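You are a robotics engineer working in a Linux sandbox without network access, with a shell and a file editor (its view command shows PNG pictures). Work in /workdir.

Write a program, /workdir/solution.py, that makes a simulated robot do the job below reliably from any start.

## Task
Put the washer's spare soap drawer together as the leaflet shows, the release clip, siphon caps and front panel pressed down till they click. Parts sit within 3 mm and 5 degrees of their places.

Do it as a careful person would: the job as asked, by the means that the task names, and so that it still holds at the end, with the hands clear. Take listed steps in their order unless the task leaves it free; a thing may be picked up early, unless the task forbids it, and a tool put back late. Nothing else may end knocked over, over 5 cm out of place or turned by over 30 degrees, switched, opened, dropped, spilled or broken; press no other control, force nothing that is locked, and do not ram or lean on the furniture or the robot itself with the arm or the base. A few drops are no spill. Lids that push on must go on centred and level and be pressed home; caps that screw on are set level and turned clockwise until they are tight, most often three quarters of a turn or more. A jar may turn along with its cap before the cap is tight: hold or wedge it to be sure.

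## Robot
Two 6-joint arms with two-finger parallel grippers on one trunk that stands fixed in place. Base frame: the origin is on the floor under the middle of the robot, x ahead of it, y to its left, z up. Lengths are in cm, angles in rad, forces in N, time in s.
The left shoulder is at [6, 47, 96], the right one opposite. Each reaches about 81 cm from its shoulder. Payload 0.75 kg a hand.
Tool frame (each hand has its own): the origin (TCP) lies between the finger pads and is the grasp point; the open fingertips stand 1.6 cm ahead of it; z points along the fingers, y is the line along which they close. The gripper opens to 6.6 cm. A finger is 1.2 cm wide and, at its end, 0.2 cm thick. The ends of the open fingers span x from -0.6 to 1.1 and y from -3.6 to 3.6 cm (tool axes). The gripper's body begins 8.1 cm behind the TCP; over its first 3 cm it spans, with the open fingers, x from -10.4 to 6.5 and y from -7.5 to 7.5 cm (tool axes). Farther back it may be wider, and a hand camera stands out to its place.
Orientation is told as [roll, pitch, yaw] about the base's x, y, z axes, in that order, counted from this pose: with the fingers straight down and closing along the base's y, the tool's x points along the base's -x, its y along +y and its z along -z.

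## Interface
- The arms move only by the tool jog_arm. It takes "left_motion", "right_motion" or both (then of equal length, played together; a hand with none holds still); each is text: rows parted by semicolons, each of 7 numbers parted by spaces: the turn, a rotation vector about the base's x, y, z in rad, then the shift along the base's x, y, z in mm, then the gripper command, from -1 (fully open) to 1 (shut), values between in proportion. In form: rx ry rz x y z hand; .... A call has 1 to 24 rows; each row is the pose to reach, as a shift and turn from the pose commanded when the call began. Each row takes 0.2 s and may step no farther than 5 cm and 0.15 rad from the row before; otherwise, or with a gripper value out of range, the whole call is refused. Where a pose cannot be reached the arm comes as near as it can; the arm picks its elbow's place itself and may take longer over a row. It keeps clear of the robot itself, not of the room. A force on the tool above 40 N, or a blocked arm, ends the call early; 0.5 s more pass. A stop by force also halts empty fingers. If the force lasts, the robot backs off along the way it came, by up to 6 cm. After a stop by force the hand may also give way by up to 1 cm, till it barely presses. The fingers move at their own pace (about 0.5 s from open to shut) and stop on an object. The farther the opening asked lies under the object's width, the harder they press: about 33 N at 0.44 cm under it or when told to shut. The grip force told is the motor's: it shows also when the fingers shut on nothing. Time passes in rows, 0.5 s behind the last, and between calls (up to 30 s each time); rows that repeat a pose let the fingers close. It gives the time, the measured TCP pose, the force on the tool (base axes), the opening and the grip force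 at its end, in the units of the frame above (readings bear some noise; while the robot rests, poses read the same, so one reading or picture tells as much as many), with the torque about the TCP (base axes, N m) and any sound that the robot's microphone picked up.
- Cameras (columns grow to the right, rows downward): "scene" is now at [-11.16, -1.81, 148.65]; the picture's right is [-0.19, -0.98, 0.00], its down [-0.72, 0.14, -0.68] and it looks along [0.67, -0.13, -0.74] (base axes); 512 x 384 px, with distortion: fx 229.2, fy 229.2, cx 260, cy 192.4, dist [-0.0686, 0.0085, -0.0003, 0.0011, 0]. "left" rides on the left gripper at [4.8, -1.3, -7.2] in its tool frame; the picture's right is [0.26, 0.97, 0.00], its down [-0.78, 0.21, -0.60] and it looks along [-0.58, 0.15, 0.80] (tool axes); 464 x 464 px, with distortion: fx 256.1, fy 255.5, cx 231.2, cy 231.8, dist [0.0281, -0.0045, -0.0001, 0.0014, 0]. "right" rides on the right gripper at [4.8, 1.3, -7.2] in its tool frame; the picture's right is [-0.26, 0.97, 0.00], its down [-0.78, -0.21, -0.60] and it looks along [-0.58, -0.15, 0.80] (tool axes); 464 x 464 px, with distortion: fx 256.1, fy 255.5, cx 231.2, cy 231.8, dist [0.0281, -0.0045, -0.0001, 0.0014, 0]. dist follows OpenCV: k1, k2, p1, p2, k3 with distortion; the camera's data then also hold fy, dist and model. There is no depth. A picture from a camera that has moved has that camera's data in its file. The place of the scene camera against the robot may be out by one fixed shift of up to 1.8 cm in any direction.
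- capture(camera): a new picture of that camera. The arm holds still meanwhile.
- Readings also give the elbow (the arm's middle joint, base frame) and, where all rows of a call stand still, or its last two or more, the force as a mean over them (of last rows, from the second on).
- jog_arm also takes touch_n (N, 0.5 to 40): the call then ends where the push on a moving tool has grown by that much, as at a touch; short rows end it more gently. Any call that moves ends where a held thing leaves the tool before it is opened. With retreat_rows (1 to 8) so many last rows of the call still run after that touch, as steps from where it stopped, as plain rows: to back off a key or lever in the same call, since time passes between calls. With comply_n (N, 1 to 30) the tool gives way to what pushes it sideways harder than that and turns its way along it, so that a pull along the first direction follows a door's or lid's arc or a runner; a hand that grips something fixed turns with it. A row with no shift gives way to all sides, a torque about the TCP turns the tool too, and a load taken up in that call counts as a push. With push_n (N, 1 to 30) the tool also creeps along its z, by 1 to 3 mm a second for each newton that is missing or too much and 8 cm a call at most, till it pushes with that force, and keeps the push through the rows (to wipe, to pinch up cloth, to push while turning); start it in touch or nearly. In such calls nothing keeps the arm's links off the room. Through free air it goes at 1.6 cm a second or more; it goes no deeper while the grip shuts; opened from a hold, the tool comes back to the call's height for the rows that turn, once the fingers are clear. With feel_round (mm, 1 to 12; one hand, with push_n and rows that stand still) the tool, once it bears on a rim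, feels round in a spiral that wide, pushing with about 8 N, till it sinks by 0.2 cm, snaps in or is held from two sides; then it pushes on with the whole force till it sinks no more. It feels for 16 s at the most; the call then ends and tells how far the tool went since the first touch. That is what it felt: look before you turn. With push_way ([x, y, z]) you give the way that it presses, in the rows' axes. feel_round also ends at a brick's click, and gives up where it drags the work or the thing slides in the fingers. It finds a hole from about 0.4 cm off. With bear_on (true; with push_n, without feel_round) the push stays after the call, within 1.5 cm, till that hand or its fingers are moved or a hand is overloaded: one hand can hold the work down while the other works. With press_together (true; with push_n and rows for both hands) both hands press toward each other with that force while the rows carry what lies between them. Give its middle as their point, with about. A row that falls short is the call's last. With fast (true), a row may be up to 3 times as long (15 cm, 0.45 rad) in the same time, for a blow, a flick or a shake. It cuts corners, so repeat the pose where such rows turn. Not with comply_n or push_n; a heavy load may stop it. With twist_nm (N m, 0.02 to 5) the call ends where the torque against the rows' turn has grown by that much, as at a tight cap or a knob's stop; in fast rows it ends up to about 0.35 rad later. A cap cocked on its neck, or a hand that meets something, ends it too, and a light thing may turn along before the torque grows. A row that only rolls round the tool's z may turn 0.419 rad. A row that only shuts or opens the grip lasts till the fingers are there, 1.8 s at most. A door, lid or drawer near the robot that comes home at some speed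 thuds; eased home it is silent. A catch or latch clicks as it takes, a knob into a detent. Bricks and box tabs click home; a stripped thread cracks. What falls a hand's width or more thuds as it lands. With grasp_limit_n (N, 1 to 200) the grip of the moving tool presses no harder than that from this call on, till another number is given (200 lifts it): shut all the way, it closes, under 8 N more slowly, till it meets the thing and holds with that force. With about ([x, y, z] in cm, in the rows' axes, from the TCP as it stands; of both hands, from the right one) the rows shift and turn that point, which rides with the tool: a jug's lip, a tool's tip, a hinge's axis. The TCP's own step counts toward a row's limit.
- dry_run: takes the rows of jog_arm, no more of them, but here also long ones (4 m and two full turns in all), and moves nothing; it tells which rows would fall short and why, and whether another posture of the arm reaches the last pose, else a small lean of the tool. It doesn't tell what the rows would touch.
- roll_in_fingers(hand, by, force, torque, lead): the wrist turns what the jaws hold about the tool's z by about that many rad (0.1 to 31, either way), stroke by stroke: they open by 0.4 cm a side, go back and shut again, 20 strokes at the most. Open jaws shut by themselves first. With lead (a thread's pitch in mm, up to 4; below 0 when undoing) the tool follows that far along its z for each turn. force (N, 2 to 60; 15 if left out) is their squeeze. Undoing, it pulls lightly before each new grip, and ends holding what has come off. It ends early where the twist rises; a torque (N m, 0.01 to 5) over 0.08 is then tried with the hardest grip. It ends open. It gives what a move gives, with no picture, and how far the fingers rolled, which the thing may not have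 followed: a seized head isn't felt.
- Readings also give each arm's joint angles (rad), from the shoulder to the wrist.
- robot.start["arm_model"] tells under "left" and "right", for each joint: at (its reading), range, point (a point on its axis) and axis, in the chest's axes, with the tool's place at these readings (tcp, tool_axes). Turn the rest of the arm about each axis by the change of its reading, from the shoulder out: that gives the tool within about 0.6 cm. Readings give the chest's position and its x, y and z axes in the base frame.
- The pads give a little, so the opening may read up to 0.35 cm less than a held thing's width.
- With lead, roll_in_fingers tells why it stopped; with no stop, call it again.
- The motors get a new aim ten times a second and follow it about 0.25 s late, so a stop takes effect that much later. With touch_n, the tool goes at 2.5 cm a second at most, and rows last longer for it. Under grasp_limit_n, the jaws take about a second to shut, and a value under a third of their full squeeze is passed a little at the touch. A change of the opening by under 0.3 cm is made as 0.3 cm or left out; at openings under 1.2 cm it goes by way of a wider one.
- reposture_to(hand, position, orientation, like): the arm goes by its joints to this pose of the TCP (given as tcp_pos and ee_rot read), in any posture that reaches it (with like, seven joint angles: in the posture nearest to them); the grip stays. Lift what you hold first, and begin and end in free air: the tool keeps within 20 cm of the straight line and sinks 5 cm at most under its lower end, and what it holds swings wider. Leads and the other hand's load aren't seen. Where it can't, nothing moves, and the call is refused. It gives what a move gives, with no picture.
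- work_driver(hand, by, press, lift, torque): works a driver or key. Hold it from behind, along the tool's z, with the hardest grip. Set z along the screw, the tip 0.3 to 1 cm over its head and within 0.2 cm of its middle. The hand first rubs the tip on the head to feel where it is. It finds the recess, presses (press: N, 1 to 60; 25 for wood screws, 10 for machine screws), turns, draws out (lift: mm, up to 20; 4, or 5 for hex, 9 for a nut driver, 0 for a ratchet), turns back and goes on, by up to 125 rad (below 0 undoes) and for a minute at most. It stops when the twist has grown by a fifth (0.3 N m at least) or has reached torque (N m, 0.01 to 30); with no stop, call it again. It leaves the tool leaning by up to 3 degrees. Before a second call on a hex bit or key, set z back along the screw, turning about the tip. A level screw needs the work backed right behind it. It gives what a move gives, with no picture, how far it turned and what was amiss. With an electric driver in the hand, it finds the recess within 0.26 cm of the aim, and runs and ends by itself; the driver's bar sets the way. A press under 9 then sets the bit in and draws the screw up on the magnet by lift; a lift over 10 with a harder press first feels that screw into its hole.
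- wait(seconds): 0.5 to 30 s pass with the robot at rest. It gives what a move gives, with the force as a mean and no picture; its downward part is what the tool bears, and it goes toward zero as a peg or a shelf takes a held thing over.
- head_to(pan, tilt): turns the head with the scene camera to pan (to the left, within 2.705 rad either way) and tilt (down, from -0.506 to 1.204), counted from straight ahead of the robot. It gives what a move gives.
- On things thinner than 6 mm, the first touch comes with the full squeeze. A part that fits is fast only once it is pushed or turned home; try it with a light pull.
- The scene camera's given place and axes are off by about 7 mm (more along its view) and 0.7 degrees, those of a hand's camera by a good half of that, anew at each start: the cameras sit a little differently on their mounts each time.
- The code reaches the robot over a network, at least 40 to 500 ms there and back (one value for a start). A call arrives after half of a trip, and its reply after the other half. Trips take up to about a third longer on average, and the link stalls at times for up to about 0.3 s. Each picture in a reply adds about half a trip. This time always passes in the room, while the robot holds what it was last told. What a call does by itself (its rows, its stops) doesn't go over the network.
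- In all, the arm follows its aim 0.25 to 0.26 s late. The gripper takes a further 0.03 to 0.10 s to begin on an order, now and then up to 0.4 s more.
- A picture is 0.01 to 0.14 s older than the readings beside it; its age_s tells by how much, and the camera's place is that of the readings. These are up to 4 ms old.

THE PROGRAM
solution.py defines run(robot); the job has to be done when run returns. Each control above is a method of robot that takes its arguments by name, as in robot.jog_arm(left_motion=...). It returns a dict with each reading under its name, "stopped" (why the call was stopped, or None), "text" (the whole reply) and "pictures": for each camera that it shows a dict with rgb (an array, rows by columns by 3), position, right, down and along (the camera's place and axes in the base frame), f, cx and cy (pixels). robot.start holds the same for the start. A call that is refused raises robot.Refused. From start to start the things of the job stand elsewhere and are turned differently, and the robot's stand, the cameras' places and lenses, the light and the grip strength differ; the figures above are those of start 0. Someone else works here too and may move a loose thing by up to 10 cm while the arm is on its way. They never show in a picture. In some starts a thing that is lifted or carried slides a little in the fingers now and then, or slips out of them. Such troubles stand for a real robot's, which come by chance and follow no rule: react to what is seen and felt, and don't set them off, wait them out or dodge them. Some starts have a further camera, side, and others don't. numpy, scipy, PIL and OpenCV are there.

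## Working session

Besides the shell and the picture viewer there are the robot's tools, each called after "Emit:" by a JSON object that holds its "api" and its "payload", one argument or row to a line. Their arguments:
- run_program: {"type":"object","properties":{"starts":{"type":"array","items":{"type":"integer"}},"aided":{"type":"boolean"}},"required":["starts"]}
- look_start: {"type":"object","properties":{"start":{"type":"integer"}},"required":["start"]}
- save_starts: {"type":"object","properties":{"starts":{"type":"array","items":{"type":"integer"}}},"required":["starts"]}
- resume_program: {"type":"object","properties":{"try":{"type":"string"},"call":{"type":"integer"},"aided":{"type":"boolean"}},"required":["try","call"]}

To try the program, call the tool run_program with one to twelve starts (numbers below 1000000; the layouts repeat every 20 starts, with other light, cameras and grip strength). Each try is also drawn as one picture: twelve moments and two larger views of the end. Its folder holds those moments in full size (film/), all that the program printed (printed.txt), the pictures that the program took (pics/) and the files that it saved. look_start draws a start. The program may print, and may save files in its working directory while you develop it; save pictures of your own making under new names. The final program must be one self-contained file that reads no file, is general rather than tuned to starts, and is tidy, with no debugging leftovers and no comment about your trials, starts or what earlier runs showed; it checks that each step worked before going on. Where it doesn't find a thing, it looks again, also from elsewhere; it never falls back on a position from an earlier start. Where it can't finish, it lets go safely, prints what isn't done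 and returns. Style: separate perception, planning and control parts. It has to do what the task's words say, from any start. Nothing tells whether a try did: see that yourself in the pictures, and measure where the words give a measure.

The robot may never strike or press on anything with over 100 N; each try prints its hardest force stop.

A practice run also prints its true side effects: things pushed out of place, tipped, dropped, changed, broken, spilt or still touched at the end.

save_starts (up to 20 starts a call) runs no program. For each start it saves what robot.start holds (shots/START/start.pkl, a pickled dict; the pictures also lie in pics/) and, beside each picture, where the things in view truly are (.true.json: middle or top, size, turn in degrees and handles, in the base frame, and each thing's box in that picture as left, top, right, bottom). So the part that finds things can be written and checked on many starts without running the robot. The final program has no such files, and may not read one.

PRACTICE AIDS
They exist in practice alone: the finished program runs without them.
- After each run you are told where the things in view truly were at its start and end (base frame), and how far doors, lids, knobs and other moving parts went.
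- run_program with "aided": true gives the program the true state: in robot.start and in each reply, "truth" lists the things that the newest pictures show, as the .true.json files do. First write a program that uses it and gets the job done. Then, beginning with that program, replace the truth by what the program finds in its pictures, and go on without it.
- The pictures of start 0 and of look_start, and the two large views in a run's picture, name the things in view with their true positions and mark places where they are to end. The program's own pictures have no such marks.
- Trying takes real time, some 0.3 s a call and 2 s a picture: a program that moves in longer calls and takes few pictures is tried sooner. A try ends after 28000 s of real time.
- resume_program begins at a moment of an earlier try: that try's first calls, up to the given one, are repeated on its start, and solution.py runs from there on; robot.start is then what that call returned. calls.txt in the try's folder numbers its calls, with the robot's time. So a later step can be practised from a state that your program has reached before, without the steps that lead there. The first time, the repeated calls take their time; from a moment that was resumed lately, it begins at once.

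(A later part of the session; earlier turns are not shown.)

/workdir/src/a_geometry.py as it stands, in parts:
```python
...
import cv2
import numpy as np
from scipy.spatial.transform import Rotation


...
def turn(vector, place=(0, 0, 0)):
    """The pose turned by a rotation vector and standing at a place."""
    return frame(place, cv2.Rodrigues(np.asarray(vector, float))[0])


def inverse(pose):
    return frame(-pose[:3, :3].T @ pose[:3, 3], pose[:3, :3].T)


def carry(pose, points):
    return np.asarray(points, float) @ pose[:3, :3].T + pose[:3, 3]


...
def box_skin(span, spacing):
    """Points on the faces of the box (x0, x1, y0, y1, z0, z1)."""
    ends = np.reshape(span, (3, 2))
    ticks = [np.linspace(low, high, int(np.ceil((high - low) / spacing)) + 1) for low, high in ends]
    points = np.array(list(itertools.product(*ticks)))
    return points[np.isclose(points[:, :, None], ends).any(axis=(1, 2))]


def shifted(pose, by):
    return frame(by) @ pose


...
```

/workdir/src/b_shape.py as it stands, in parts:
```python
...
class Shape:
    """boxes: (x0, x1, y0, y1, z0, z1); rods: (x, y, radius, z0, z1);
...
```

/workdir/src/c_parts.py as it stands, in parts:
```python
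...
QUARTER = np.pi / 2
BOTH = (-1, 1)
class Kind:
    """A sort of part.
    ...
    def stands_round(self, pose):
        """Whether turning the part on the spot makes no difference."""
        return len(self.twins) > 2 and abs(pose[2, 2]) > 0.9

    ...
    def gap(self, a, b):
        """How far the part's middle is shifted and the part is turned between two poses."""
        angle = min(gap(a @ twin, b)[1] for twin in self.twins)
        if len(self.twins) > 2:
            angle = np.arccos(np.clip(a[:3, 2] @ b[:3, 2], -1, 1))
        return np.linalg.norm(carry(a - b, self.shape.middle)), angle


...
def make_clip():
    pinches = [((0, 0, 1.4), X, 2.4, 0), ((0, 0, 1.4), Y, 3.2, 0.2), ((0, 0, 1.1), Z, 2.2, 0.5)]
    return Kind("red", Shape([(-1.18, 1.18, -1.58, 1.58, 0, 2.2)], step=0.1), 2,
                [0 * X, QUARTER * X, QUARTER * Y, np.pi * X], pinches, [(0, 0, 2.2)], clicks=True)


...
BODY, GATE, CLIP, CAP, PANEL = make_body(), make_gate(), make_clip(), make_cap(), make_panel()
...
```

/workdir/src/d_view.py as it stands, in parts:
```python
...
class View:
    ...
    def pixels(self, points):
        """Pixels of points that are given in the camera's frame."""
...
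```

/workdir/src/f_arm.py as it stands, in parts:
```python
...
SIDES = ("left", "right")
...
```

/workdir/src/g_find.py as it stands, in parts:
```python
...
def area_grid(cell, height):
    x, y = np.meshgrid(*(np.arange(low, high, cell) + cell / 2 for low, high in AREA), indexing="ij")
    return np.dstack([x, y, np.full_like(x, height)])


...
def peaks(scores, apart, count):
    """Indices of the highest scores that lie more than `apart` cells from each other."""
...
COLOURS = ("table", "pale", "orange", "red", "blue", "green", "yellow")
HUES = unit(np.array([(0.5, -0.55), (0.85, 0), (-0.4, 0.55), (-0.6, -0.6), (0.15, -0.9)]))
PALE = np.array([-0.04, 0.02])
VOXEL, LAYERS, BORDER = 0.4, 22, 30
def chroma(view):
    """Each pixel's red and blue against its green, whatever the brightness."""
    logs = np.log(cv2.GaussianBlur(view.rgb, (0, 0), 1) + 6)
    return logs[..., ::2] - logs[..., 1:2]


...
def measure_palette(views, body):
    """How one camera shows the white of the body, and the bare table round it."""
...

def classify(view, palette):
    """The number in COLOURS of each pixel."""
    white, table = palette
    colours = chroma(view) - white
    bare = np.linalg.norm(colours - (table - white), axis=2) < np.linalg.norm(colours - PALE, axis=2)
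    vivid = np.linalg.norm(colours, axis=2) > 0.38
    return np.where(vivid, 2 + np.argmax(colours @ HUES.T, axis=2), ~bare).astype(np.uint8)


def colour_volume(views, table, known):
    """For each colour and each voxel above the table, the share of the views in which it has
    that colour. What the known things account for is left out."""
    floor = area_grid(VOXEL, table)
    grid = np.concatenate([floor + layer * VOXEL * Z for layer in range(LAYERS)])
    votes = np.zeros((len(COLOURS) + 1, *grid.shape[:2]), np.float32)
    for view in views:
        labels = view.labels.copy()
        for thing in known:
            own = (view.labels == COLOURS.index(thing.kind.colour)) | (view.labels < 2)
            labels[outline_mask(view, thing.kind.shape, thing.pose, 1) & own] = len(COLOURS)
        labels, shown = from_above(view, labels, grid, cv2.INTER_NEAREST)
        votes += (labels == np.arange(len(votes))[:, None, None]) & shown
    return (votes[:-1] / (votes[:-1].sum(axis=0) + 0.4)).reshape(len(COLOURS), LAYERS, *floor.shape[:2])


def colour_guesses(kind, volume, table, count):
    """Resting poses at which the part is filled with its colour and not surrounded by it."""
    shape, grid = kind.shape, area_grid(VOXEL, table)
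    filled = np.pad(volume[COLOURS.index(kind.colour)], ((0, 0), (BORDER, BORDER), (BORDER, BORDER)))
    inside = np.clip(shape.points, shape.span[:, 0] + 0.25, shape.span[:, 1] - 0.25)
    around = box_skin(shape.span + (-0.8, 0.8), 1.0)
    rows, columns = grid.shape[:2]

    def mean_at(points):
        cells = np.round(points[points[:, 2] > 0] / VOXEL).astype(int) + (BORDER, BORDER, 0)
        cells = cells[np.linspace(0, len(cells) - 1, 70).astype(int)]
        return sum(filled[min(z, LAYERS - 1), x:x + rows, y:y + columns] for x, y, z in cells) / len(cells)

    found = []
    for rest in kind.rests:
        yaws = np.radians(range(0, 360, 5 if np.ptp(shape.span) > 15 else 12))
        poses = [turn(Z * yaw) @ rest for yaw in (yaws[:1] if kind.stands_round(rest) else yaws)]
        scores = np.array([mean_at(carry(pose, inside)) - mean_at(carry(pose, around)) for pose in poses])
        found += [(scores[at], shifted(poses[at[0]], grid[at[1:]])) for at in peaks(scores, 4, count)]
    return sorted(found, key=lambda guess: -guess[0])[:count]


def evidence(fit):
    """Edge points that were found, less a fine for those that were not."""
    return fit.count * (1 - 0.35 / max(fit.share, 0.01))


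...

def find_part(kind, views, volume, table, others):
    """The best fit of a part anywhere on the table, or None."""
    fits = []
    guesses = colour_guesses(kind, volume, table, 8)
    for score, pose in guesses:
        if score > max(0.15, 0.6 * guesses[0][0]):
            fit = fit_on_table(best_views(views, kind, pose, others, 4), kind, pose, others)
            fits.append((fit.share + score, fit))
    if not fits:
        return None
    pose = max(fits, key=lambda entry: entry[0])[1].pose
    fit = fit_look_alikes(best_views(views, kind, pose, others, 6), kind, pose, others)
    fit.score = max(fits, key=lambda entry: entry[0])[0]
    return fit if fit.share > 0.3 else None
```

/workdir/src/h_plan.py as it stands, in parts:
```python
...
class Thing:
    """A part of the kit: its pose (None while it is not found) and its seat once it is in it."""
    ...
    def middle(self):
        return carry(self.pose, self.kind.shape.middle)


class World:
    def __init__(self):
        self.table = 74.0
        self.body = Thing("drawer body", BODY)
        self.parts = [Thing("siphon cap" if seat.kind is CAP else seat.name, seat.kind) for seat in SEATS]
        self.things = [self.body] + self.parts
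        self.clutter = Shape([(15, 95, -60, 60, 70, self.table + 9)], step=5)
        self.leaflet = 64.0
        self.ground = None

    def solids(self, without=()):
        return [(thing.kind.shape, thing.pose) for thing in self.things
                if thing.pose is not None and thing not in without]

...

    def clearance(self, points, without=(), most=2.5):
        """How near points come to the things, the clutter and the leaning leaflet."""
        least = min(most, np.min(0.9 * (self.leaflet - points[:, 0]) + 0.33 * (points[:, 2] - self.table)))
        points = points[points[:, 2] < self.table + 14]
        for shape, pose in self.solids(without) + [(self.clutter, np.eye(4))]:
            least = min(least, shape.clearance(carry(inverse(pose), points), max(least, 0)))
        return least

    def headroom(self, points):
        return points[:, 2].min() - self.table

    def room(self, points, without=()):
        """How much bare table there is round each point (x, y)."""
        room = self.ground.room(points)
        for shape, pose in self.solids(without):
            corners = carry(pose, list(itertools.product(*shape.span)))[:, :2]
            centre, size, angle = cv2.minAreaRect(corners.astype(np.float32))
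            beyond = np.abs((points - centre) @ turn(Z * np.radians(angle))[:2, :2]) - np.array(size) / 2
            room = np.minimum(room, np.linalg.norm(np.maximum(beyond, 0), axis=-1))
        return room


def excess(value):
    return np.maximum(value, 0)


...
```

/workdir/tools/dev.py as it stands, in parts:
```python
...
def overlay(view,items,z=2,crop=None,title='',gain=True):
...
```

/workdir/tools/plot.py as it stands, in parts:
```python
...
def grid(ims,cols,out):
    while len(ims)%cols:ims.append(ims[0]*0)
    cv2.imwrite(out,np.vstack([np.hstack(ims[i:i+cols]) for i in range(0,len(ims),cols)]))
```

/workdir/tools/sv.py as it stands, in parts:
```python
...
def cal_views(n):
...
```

View /workdir/v/a.png

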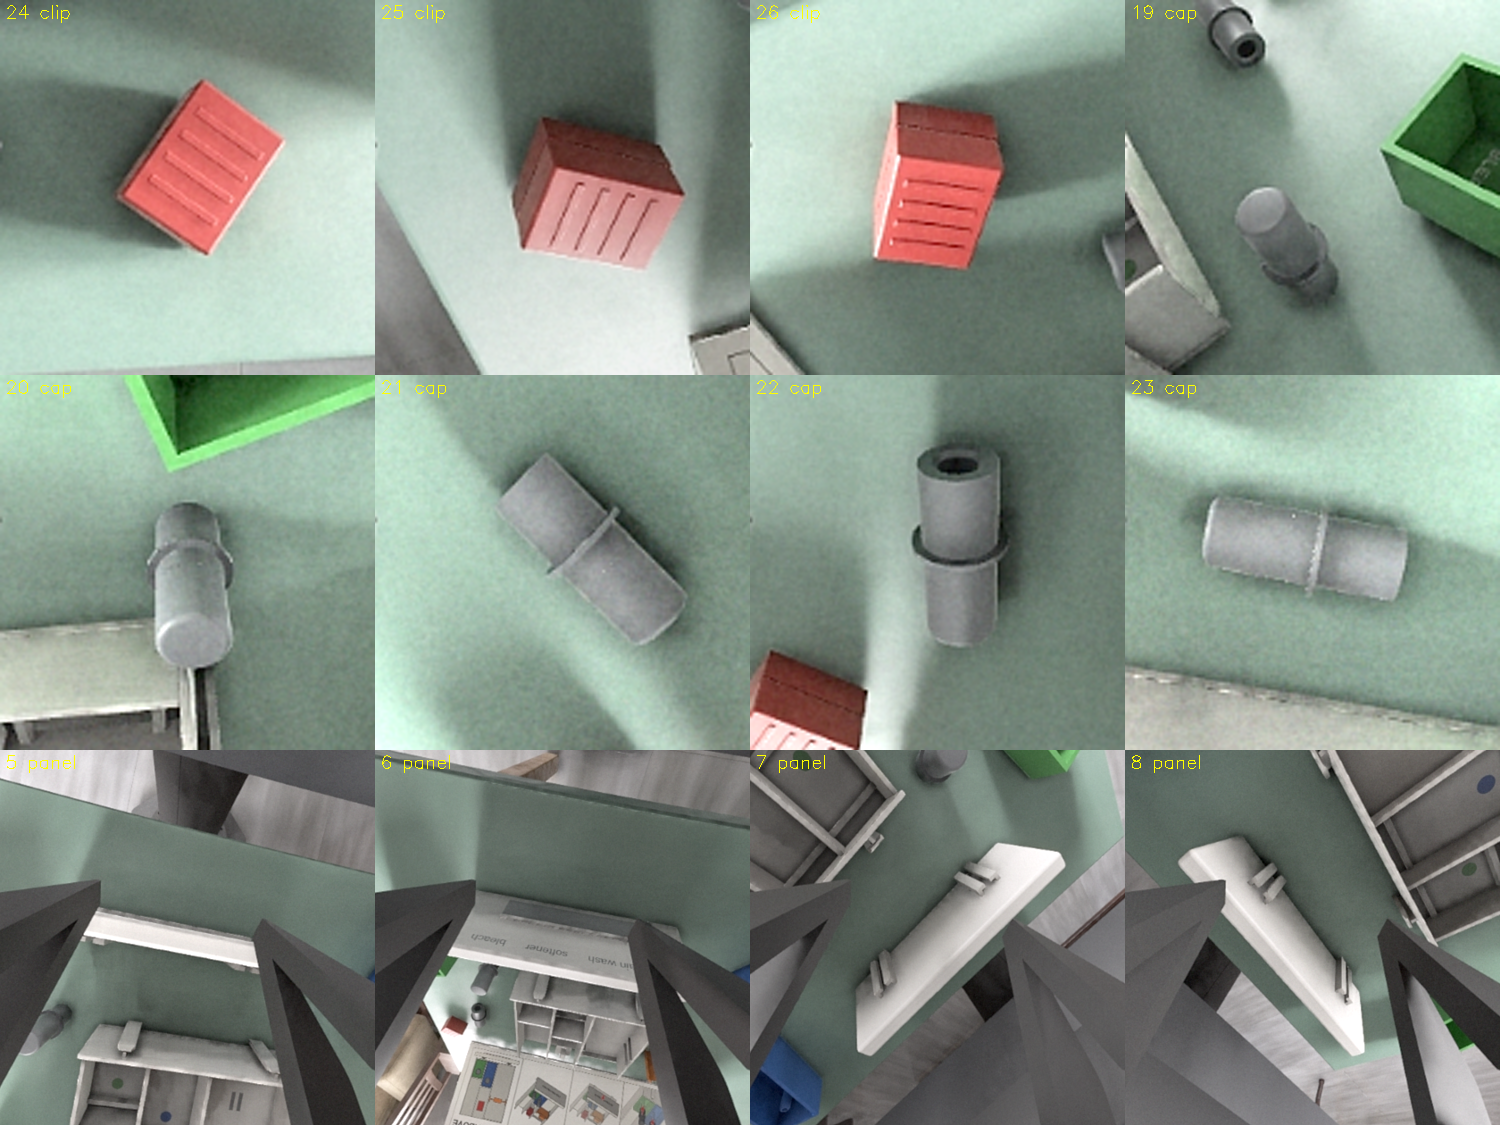

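```bash
cd /workdir; python3 - <<'E'
p='src/g_find.py';s=open(p).read()
a=s.index('def classify');b=s.index('def colour_volume')
s=s[:a]+'''def classify(view, palette):
    """The number in COLOURS of each pixel; past the last where glare leaves no colour."""
    white, table = palette
    colours = chroma(view) - white
    level = cv2.GaussianBlur(view.rgb.mean(axis=2), (0, 0), 1)
    towards = table - white - PALE
    unfaded = colours / np.interp(level, (130, 235), (1, 0.3))[..., None]
    bare = (unfaded - PALE) @ towards > towards @ towards / 2
    labels = np.where(np.linalg.norm(colours, axis=2) > 0.38, 2 + np.argmax(colours @ HUES.T, axis=2), ~bare)
    return np.where((level > 238) & ~bare, len(COLOURS), labels).astype(np.uint8)


'''+s[b:]
a=s.index('def colour_guesses');b=s.index('def evidence')
s=s[:a]+'''class Ground:
    """The table's top, the foot of the leaflet behind the kit, and what else stands about."""

    def __init__(self, volume, table, body):
        self.grid = area_grid(VOXEL, table)
        bare = ndimage.binary_opening(volume[0, 0] > 0.3, np.ones((4, 4))) | self._footprint(body, 1)
        farthest = np.max(np.where(bare, self.grid[..., 0], 0), axis=0)
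        self.leaflet = np.percentile(farthest[np.abs(self.grid[0, :, 1] - body.middle[1]) < 15], 20)
        top = np.zeros(bare.shape, np.uint8)
        cv2.fillConvexPoly(top, cv2.convexHull(cv2.findNonZero(bare.astype(np.uint8))), 1)
        self.top = (top > 0) & (self.grid[..., 0] < self.leaflet)
        patches, _ = ndimage.label(ndimage.binary_opening(self.top & ~bare, np.ones((4, 4))))
        vivid = np.isin(patches, patches[(volume[2:, 0].sum(axis=0) > 0.5) & (patches > 0)])
        self.solid = np.logical_and.accumulate(volume[0] < 0.2) & ndimage.binary_dilation(vivid)
        self.forget([])

    def _footprint(self, thing, margin):
        return footprint_distance(thing.kind.shape, thing.pose, self.grid[..., :2]) < margin

    def forget(self, things):
        """Takes things off the map, as they are followed one by one."""
        for thing in things:
            self.solid[:, self._footprint(thing, 1.2)] = False
        self.solid[:, ~ndimage.binary_opening(self.solid[0], np.ones((5, 5)))] = False
        self.space = ndimage.distance_transform_edt(np.pad(~self.solid, ((0, 8), (0, 0), (0, 0)), constant_values=True))
        self.spare = ndimage.distance_transform_edt(np.pad(self.top & ~self.solid[0], 1))[1:-1, 1:-1]

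    def _cells(self, points):
        cells = np.round((points - self.grid[0, 0, :points.shape[-1]]) / VOXEL).astype(int)
        return np.moveaxis(np.clip(cells, 0, np.roll(self.space.shape, -1)[:points.shape[-1]] - 1), -1, 0)

    def clearance(self, points):
        x, y, z = self._cells(points)
        return VOXEL * self.space[z, x, y].min()

    def room(self, points):
        return VOXEL * self.spare[tuple(self._cells(points))]


def colour_guesses(kind, volume, ground, count):
    """Resting poses at which the part is filled with its colour and has others round it."""
    shape, (rows, columns) = kind.shape, ground.top.shape
    own = volume[COLOURS.index(kind.colour)]
    own, others = (np.pad(part, ((0, 0), (BORDER, BORDER), (BORDER, BORDER))) for part in (own, volume.sum(axis=0) - own))
    inside = np.clip(shape.points, shape.span[:, 0] + 0.25, shape.span[:, 1] - 0.25)
    around = box_skin(shape.span + (-0.8, 0.8), 1.0)

    def mean_at(shares, points):
        cells = np.round(points[points[:, 2] > 0] / VOXEL).astype(int) + (BORDER, BORDER, 0)
        cells = cells[np.linspace(0, len(cells) - 1, 70).astype(int)]
        return sum(shares[min(z, LAYERS - 1), x:x + rows, y:y + columns] for x, y, z in cells) / len(cells)

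    found = []
    for rest in kind.rests:
        yaws = np.radians(range(0, 360, 5 if np.ptp(shape.span) > 15 else 12))
        poses = [turn(Z * yaw) @ rest for yaw in (yaws[:1] if kind.stands_round(rest) else yaws)]
        scores = np.array([mean_at(own, carry(pose, inside)) * mean_at(others, carry(pose, around)) for pose in poses])
        scores *= ground.top
        found += [(scores[at], shifted(poses[at[0]], ground.grid[at[1:]])) for at in peaks(scores, 4, count)]
    return sorted(found, key=lambda guess: -guess[0])[:count]


'''+s[b:]
s=s.replace('''    """Edge points that were found, less a fine for those that were not."""
    return fit.count * (1 - 0.35 / max(fit.share, 0.01))''','''    """Edge points that were found, less a fine for those that were not; upright is likelier."""
    return fit.count * (1 - 0.25 / max(fit.share, 0.01) + 0.15 * fit.pose[2, 2])''')
s=s.replace("def find_part(kind, views, volume, table, others):","def find_part(kind, views, volume, ground, others):").replace("colour_guesses(kind, volume, table, 8)","colour_guesses(kind, volume, ground, 8)").replace("max(0.15, 0.6 * guesses[0][0])","max(0.2, 0.7 * guesses[0][0])")
open(p,'w').write(s)
p='src/a_geometry.py';s=open(p).read()
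s=s.replace("import numpy as np\n","import numpy as np\nfrom scipy import ndimage\n");open(p,'w').write(s)
p='src/b_shape.py';s=open(p).read().rstrip('\n')+'''


def footprint_distance(shape, pose, points):
    """How far points (x, y) lie from the patch of table that a shape covers."""
    corners = carry(pose, list(itertools.product(*shape.span)))[:, :2]
    centre, size, angle = cv2.minAreaRect(corners.astype(np.float32))
    beyond = np.abs((points - centre) @ turn(Z * np.radians(angle))[:2, :2]) - np.array(size) / 2
    return np.linalg.norm(np.maximum(beyond, 0), axis=-1)
''';open(p,'w').write(s)
p='src/h_plan.py';s=open(p).read()
a=s.index("        self.clutter = Shape");b=s.index("    def solids")
s=s[:a]+"        self.ground = None\n\n"+s[b:]
a=s.index("    def clearance(self, points, without");b=s.index("def excess")
s=s[:a]+'''    def clearance(self, points, without=(), most=2.5):
        """How near points come to the things, to what else stands about and to the leaning
        leaflet. Until the table is mapped, all that is near it counts as taken."""
        leaflet = self.ground.leaflet if self.ground else 64
        least = min(most, np.min(0.9 * (leaflet - points[:, 0]) + 0.33 * (points[:, 2] - self.table)))
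        if not self.ground:
            return min(least, self.headroom(points) - 9)
        points = points[points[:, 2] < self.table + 12]
        if len(points):
            least = min(least, self.ground.clearance(points))
            for shape, pose in self.solids(without):
                least = min(least, shape.clearance(carry(inverse(pose), points), max(least, 0)))
        return least

    def headroom(self, points):
        return points[:, 2].min() - self.table

    def room(self, points, without=()):
        """How much bare table there is round each point (x, y)."""
        distances = [footprint_distance(*solid, points) for solid in self.solids(without)]
        return np.min(distances + [self.ground.room(points)], axis=0)


'''+s[b:]
open(p,'w').write(s)
p='src/c_parts.py';s=open(p).read()
s=s.replace('''    return Kind("red", Shape([(-1.18, 1.18, -1.58, 1.58, 0, 2.2)], step=0.1), 2,
                [0 * X, QUARTER * X, QUARTER * Y, np.pi * X], pinches, [(0, 0, 2.2)], clicks=True)''','''    ribs = [((-0.8, y + side * 0.08, 2.22), (0.8, y + side * 0.08, 2.22)) for y in (-0.9, -0.3, 0.3, 0.9) for side in BOTH]
    socket = [((side * 0.45, -0.95, 0), (side * 0.45, 0.95, 0)) for side in BOTH]
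    socket += [((-0.45, side * 0.95, 0), (0.45, side * 0.95, 0)) for side in BOTH]
    shape = Shape([(-1.18, 1.18, -1.58, 1.58, 0, 2.2)], lines=ribs + socket, step=0.1)
    return Kind("red", shape, 2, [0 * X, QUARTER * X, QUARTER * Y, np.pi * X], pinches, [(0, 0, 2.2)], clicks=True)''')
open(p,'w').write(s)
E
cat > /tmp/t3.py <<'E'
exec(open('/workdir/tools/sv.py').read())
for n in map(int,sys.argv[1:]):
    V,w,M=cal_views(n);t=time.time()
    for h in SIDES:
        pal=measure_palette([v for v in V if v.side==h],w.body.pose)
        for v in V:
            if v.side==h:v.labels=classify(v,pal)
    known=[w.body];s=''
    for i in(0,1,2,3,6,4,5):
        th=w.parts[i]
        if i in(0,6,4,5):vol=colour_volume(V,w.table,known)
        if i==0:g=Ground(vol,w.table,w.body)
        f=find_part(th.kind,V,vol,g,[(k.kind.shape,k.pose) for k in known])
        if f is None:s+=f' {th.name[:4]} NONE;';continue
        d,a=min(th.kind.gap(f.pose,o.pose) for o in w.parts if o.kind is th.kind)
        s+=f" {'' if d<.6 and a<.15 else '!!%s %.1f %.0f '%(th.name[:4],d,np.degrees(a))}s{f.share:.2f} c{f.score-f.share:.2f};"
        k=Thing(th.name,th.kind);k.pose=f.pose;known.append(k)
    g.forget(known);pickle.dump(g.__dict__,open(f'/tmp/g{n}.pkl','wb'))
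    im=np.dstack([g.top*80,np.clip(g.solid.sum(0)*11,0,255),np.clip(g.spare*10,0,160)])[::-1,::-1].astype(np.uint8).copy();cv2.putText(im,f'{n} {g.leaflet:.1f}',(5,16),0,.5,(255,255,255));cv2.imwrite(f'/tmp/g{n:02d}.png',im)
    print(n,s,'%.0fs'%(time.time()-t),flush=True)
E
export OMP_NUM_THREADS=1 OPENBLAS_NUM_THREADS=1; (python3 /tmp/t3.py 0 1 2 3 4 6 > /tmp/o1 2>&1 &  python3 /tmp/t3.py 8 9 11 15 17 18 19 > /tmp/o2 2>&1; wait); cat /tmp/o1 /tmp/o2; python3 tools/m.py v/a.png 5 1 /tmp/g??.png
```

```text
0  s0.61 c0.49; s0.62 c0.51; s0.62 c0.49; s0.67 c0.55; s0.61 c0.44; s0.59 c0.61; s0.53 c0.48; 10s
1  s0.63 c0.54; s0.47 c0.74; s0.67 c0.53; s0.65 c0.46; s0.69 c0.50; s0.49 c0.44; s0.51 c0.41; 9s
2  s0.62 c0.55; s0.51 c0.72; s0.63 c0.47; s0.58 c0.59; !!fron 3.1 180 s0.34 c0.29; s0.46 c0.42; s0.54 c0.44; 10s
3  s0.63 c0.50; s0.55 c0.70; s0.61 c0.47; s0.67 c0.61; s0.64 c0.38; s0.48 c0.62; !!siph 41.0 90 s0.33 c0.40; 9s
4  s0.61 c0.58; s0.45 c0.56; s0.69 c0.60; s0.54 c0.47; s0.65 c0.39; s0.53 c0.48; s0.39 c0.44; 10s
6  s0.57 c0.61; s0.53 c0.76; s0.63 c0.49; s0.61 c0.53; s0.63 c0.44; s0.50 c0.62; !!siph 41.4 135 s0.31 c0.44; 9s
8  s0.58 c0.62; s0.51 c0.67; s0.48 c0.51; s0.64 c0.51; s0.71 c0.53; s0.51 c0.38; siph NONE; 10s
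9  s0.61 c0.60; s0.57 c0.73; s0.61 c0.60; s0.59 c0.58; s0.52 c0.47; s0.60 c0.53; !!siph 45.5 90 s0.32 c0.44; 10s
11  s0.55 c0.54; s0.48 c0.73; s0.52 c0.48; s0.59 c0.42; s0.63 c0.39; s0.55 c0.46; s0.46 c0.42; 9s
15  s0.65 c0.63; s0.49 c0.74; s0.59 c0.47; s0.65 c0.54; s0.69 c0.52; s0.52 c0.58; s0.50 c0.57; 9s
17  s0.61 c0.58; s0.60 c0.59; s0.62 c0.49; s0.64 c0.48; s0.66 c0.51; s0.51 c0.45; siph NONE; 9s
18  s0.59 c0.50; s0.43 c0.71; s0.59 c0.52; s0.56 c0.62; s0.69 c0.48; s0.50 c0.43; s0.52 c0.29; 9s
19  s0.60 c0.52; s0.54 c0.61; s0.58 c0.53; s0.62 c0.55; s0.66 c0.55; s0.55 c0.47; s0.54 c0.40; 9s
```

View /workdir/v/a.png

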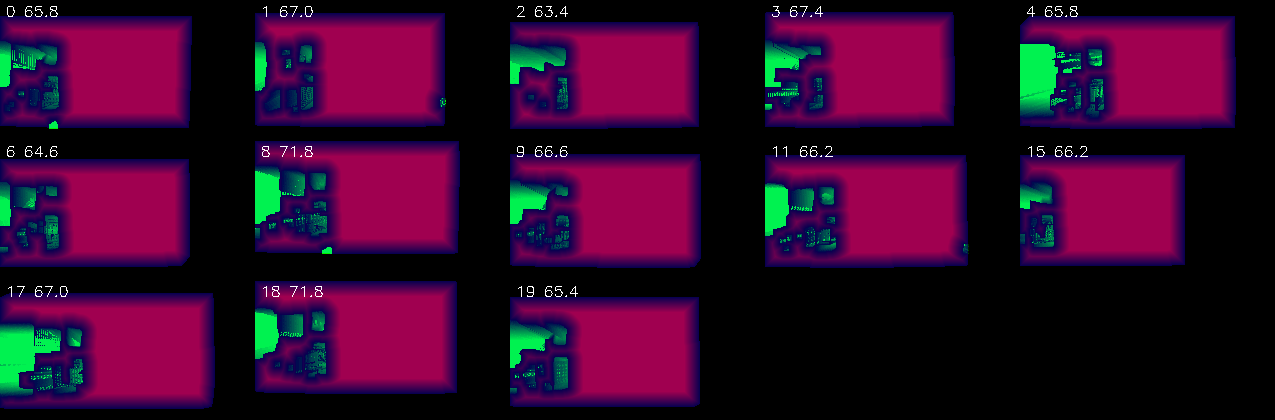

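```bash
cd /workdir; python3 - <<'E'
p='src/g_find.py';s=open(p).read()
a=s.index('class Ground');b=s.index('def colour_guesses')
s=s[:a]+'''class Ground:
    """The table's top, the foot of the leaflet behind the kit, and the clutter: coloured things
    other than the known ones, which are taken to be no taller than the body."""

    def __init__(self, volume, table, known):
        self.grid, self.tallest = area_grid(VOXEL, table), table + BODY.shape.span[2, 1]
        covered = np.min([footprint_distance(thing.kind.shape, thing.pose, self.grid[..., :2]) for thing in known], axis=0) < 1.2
        bare = ndimage.binary_opening(volume[0, 0] > 0.3, np.ones((4, 4))) | covered
        farthest = np.max(np.where(bare, self.grid[..., 0], 0), axis=0)
        self.leaflet = np.percentile(farthest[np.abs(self.grid[0, :, 1] - known[0].middle[1]) < 15], 20)
        top = np.zeros(bare.shape, np.uint8)
        cv2.fillConvexPoly(top, cv2.convexHull(cv2.findNonZero(bare.astype(np.uint8))), 1)
        self.top = (top > 0) & (self.grid[..., 0] < self.leaflet)
        patches, _ = ndimage.label(ndimage.binary_opening(self.top & ~bare, np.ones((4, 4))))
        vivid = ndimage.binary_opening(volume[2:, 0].sum(axis=0) > 0.5, np.ones((3, 3)))
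        self.clutter = ndimage.binary_dilation(np.isin(patches, patches[vivid & (patches > 0)]))
        self.to_clutter = VOXEL * ndimage.distance_transform_edt(np.pad(~self.clutter, 1))[1:-1, 1:-1]
        self.to_edge = VOXEL * ndimage.distance_transform_edt(np.pad(self.top, 1))[1:-1, 1:-1]

    def _cells(self, points):
        cells = np.round((points[..., :2] - self.grid[0, 0, :2]) / VOXEL).astype(int)
        return tuple(np.moveaxis(np.clip(cells, 0, np.array(self.top.shape) - 1), -1, 0))

    def clearance(self, points):
        return np.hypot(self.to_clutter[self._cells(points)], np.maximum(points[:, 2] - self.tallest, 0)).min()

    def room(self, points):
        cells = self._cells(points)
        return np.minimum(self.to_clutter[cells], self.to_edge[cells])


'''+s[b:]
s=s.replace("        scores *= ground.top\n","        scores *= ground.top & ~(ground.clutter & (kind.colour == \"pale\"))\n")
open(p,'w').write(s)
E
sed -i 's/        if i==0:g=Ground(vol,w.table,w.body)/        if i in(0,6):g=Ground(vol,w.table,known)/; s/g.forget(known);//; s/np.clip(g.solid.sum(0)\*11,0,255),np.clip(g.spare\*10,0,160)/g.clutter*255,np.clip(g.to_edge*20,0,160)/' /tmp/t3.py
cat > /tmp/t5.py <<'E'
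exec(open('/workdir/tools/sv.py').read())
PAL=np.array([(90,130,60),(230,230,230),(0,140,255),(0,0,255),(255,80,0),(0,255,0),(0,255,255),(0,0,0)],np.uint8)
rows=[]
for n in(8,17,3,9):
    V,w,M=cal_views(n)
    for h in SIDES:
        pal=measure_palette([v for v in V if v.side==h],w.body.pose)
        for v in V:
            if v.side==h:v.labels=classify(v,pal)
    c=(w.parts[4].middle+w.parts[5].middle)/2;a=[];b=[]
    for v in V[6:]:
        px=v.pixels(carry(inverse(v.pose),c[None]))[0]
        a.append(overlay(v,[],1,(200,*px)));b.append(cv2.getRectSubPix(PAL[v.labels],(200,200),tuple(np.round(px)-.5)))
    rows+=[np.hstack(a),np.hstack(b)]
cv2.imwrite('v/a.png',np.vstack(rows[:6]))
E
python3 /tmp/t5.py
```

```text
(no output)
```

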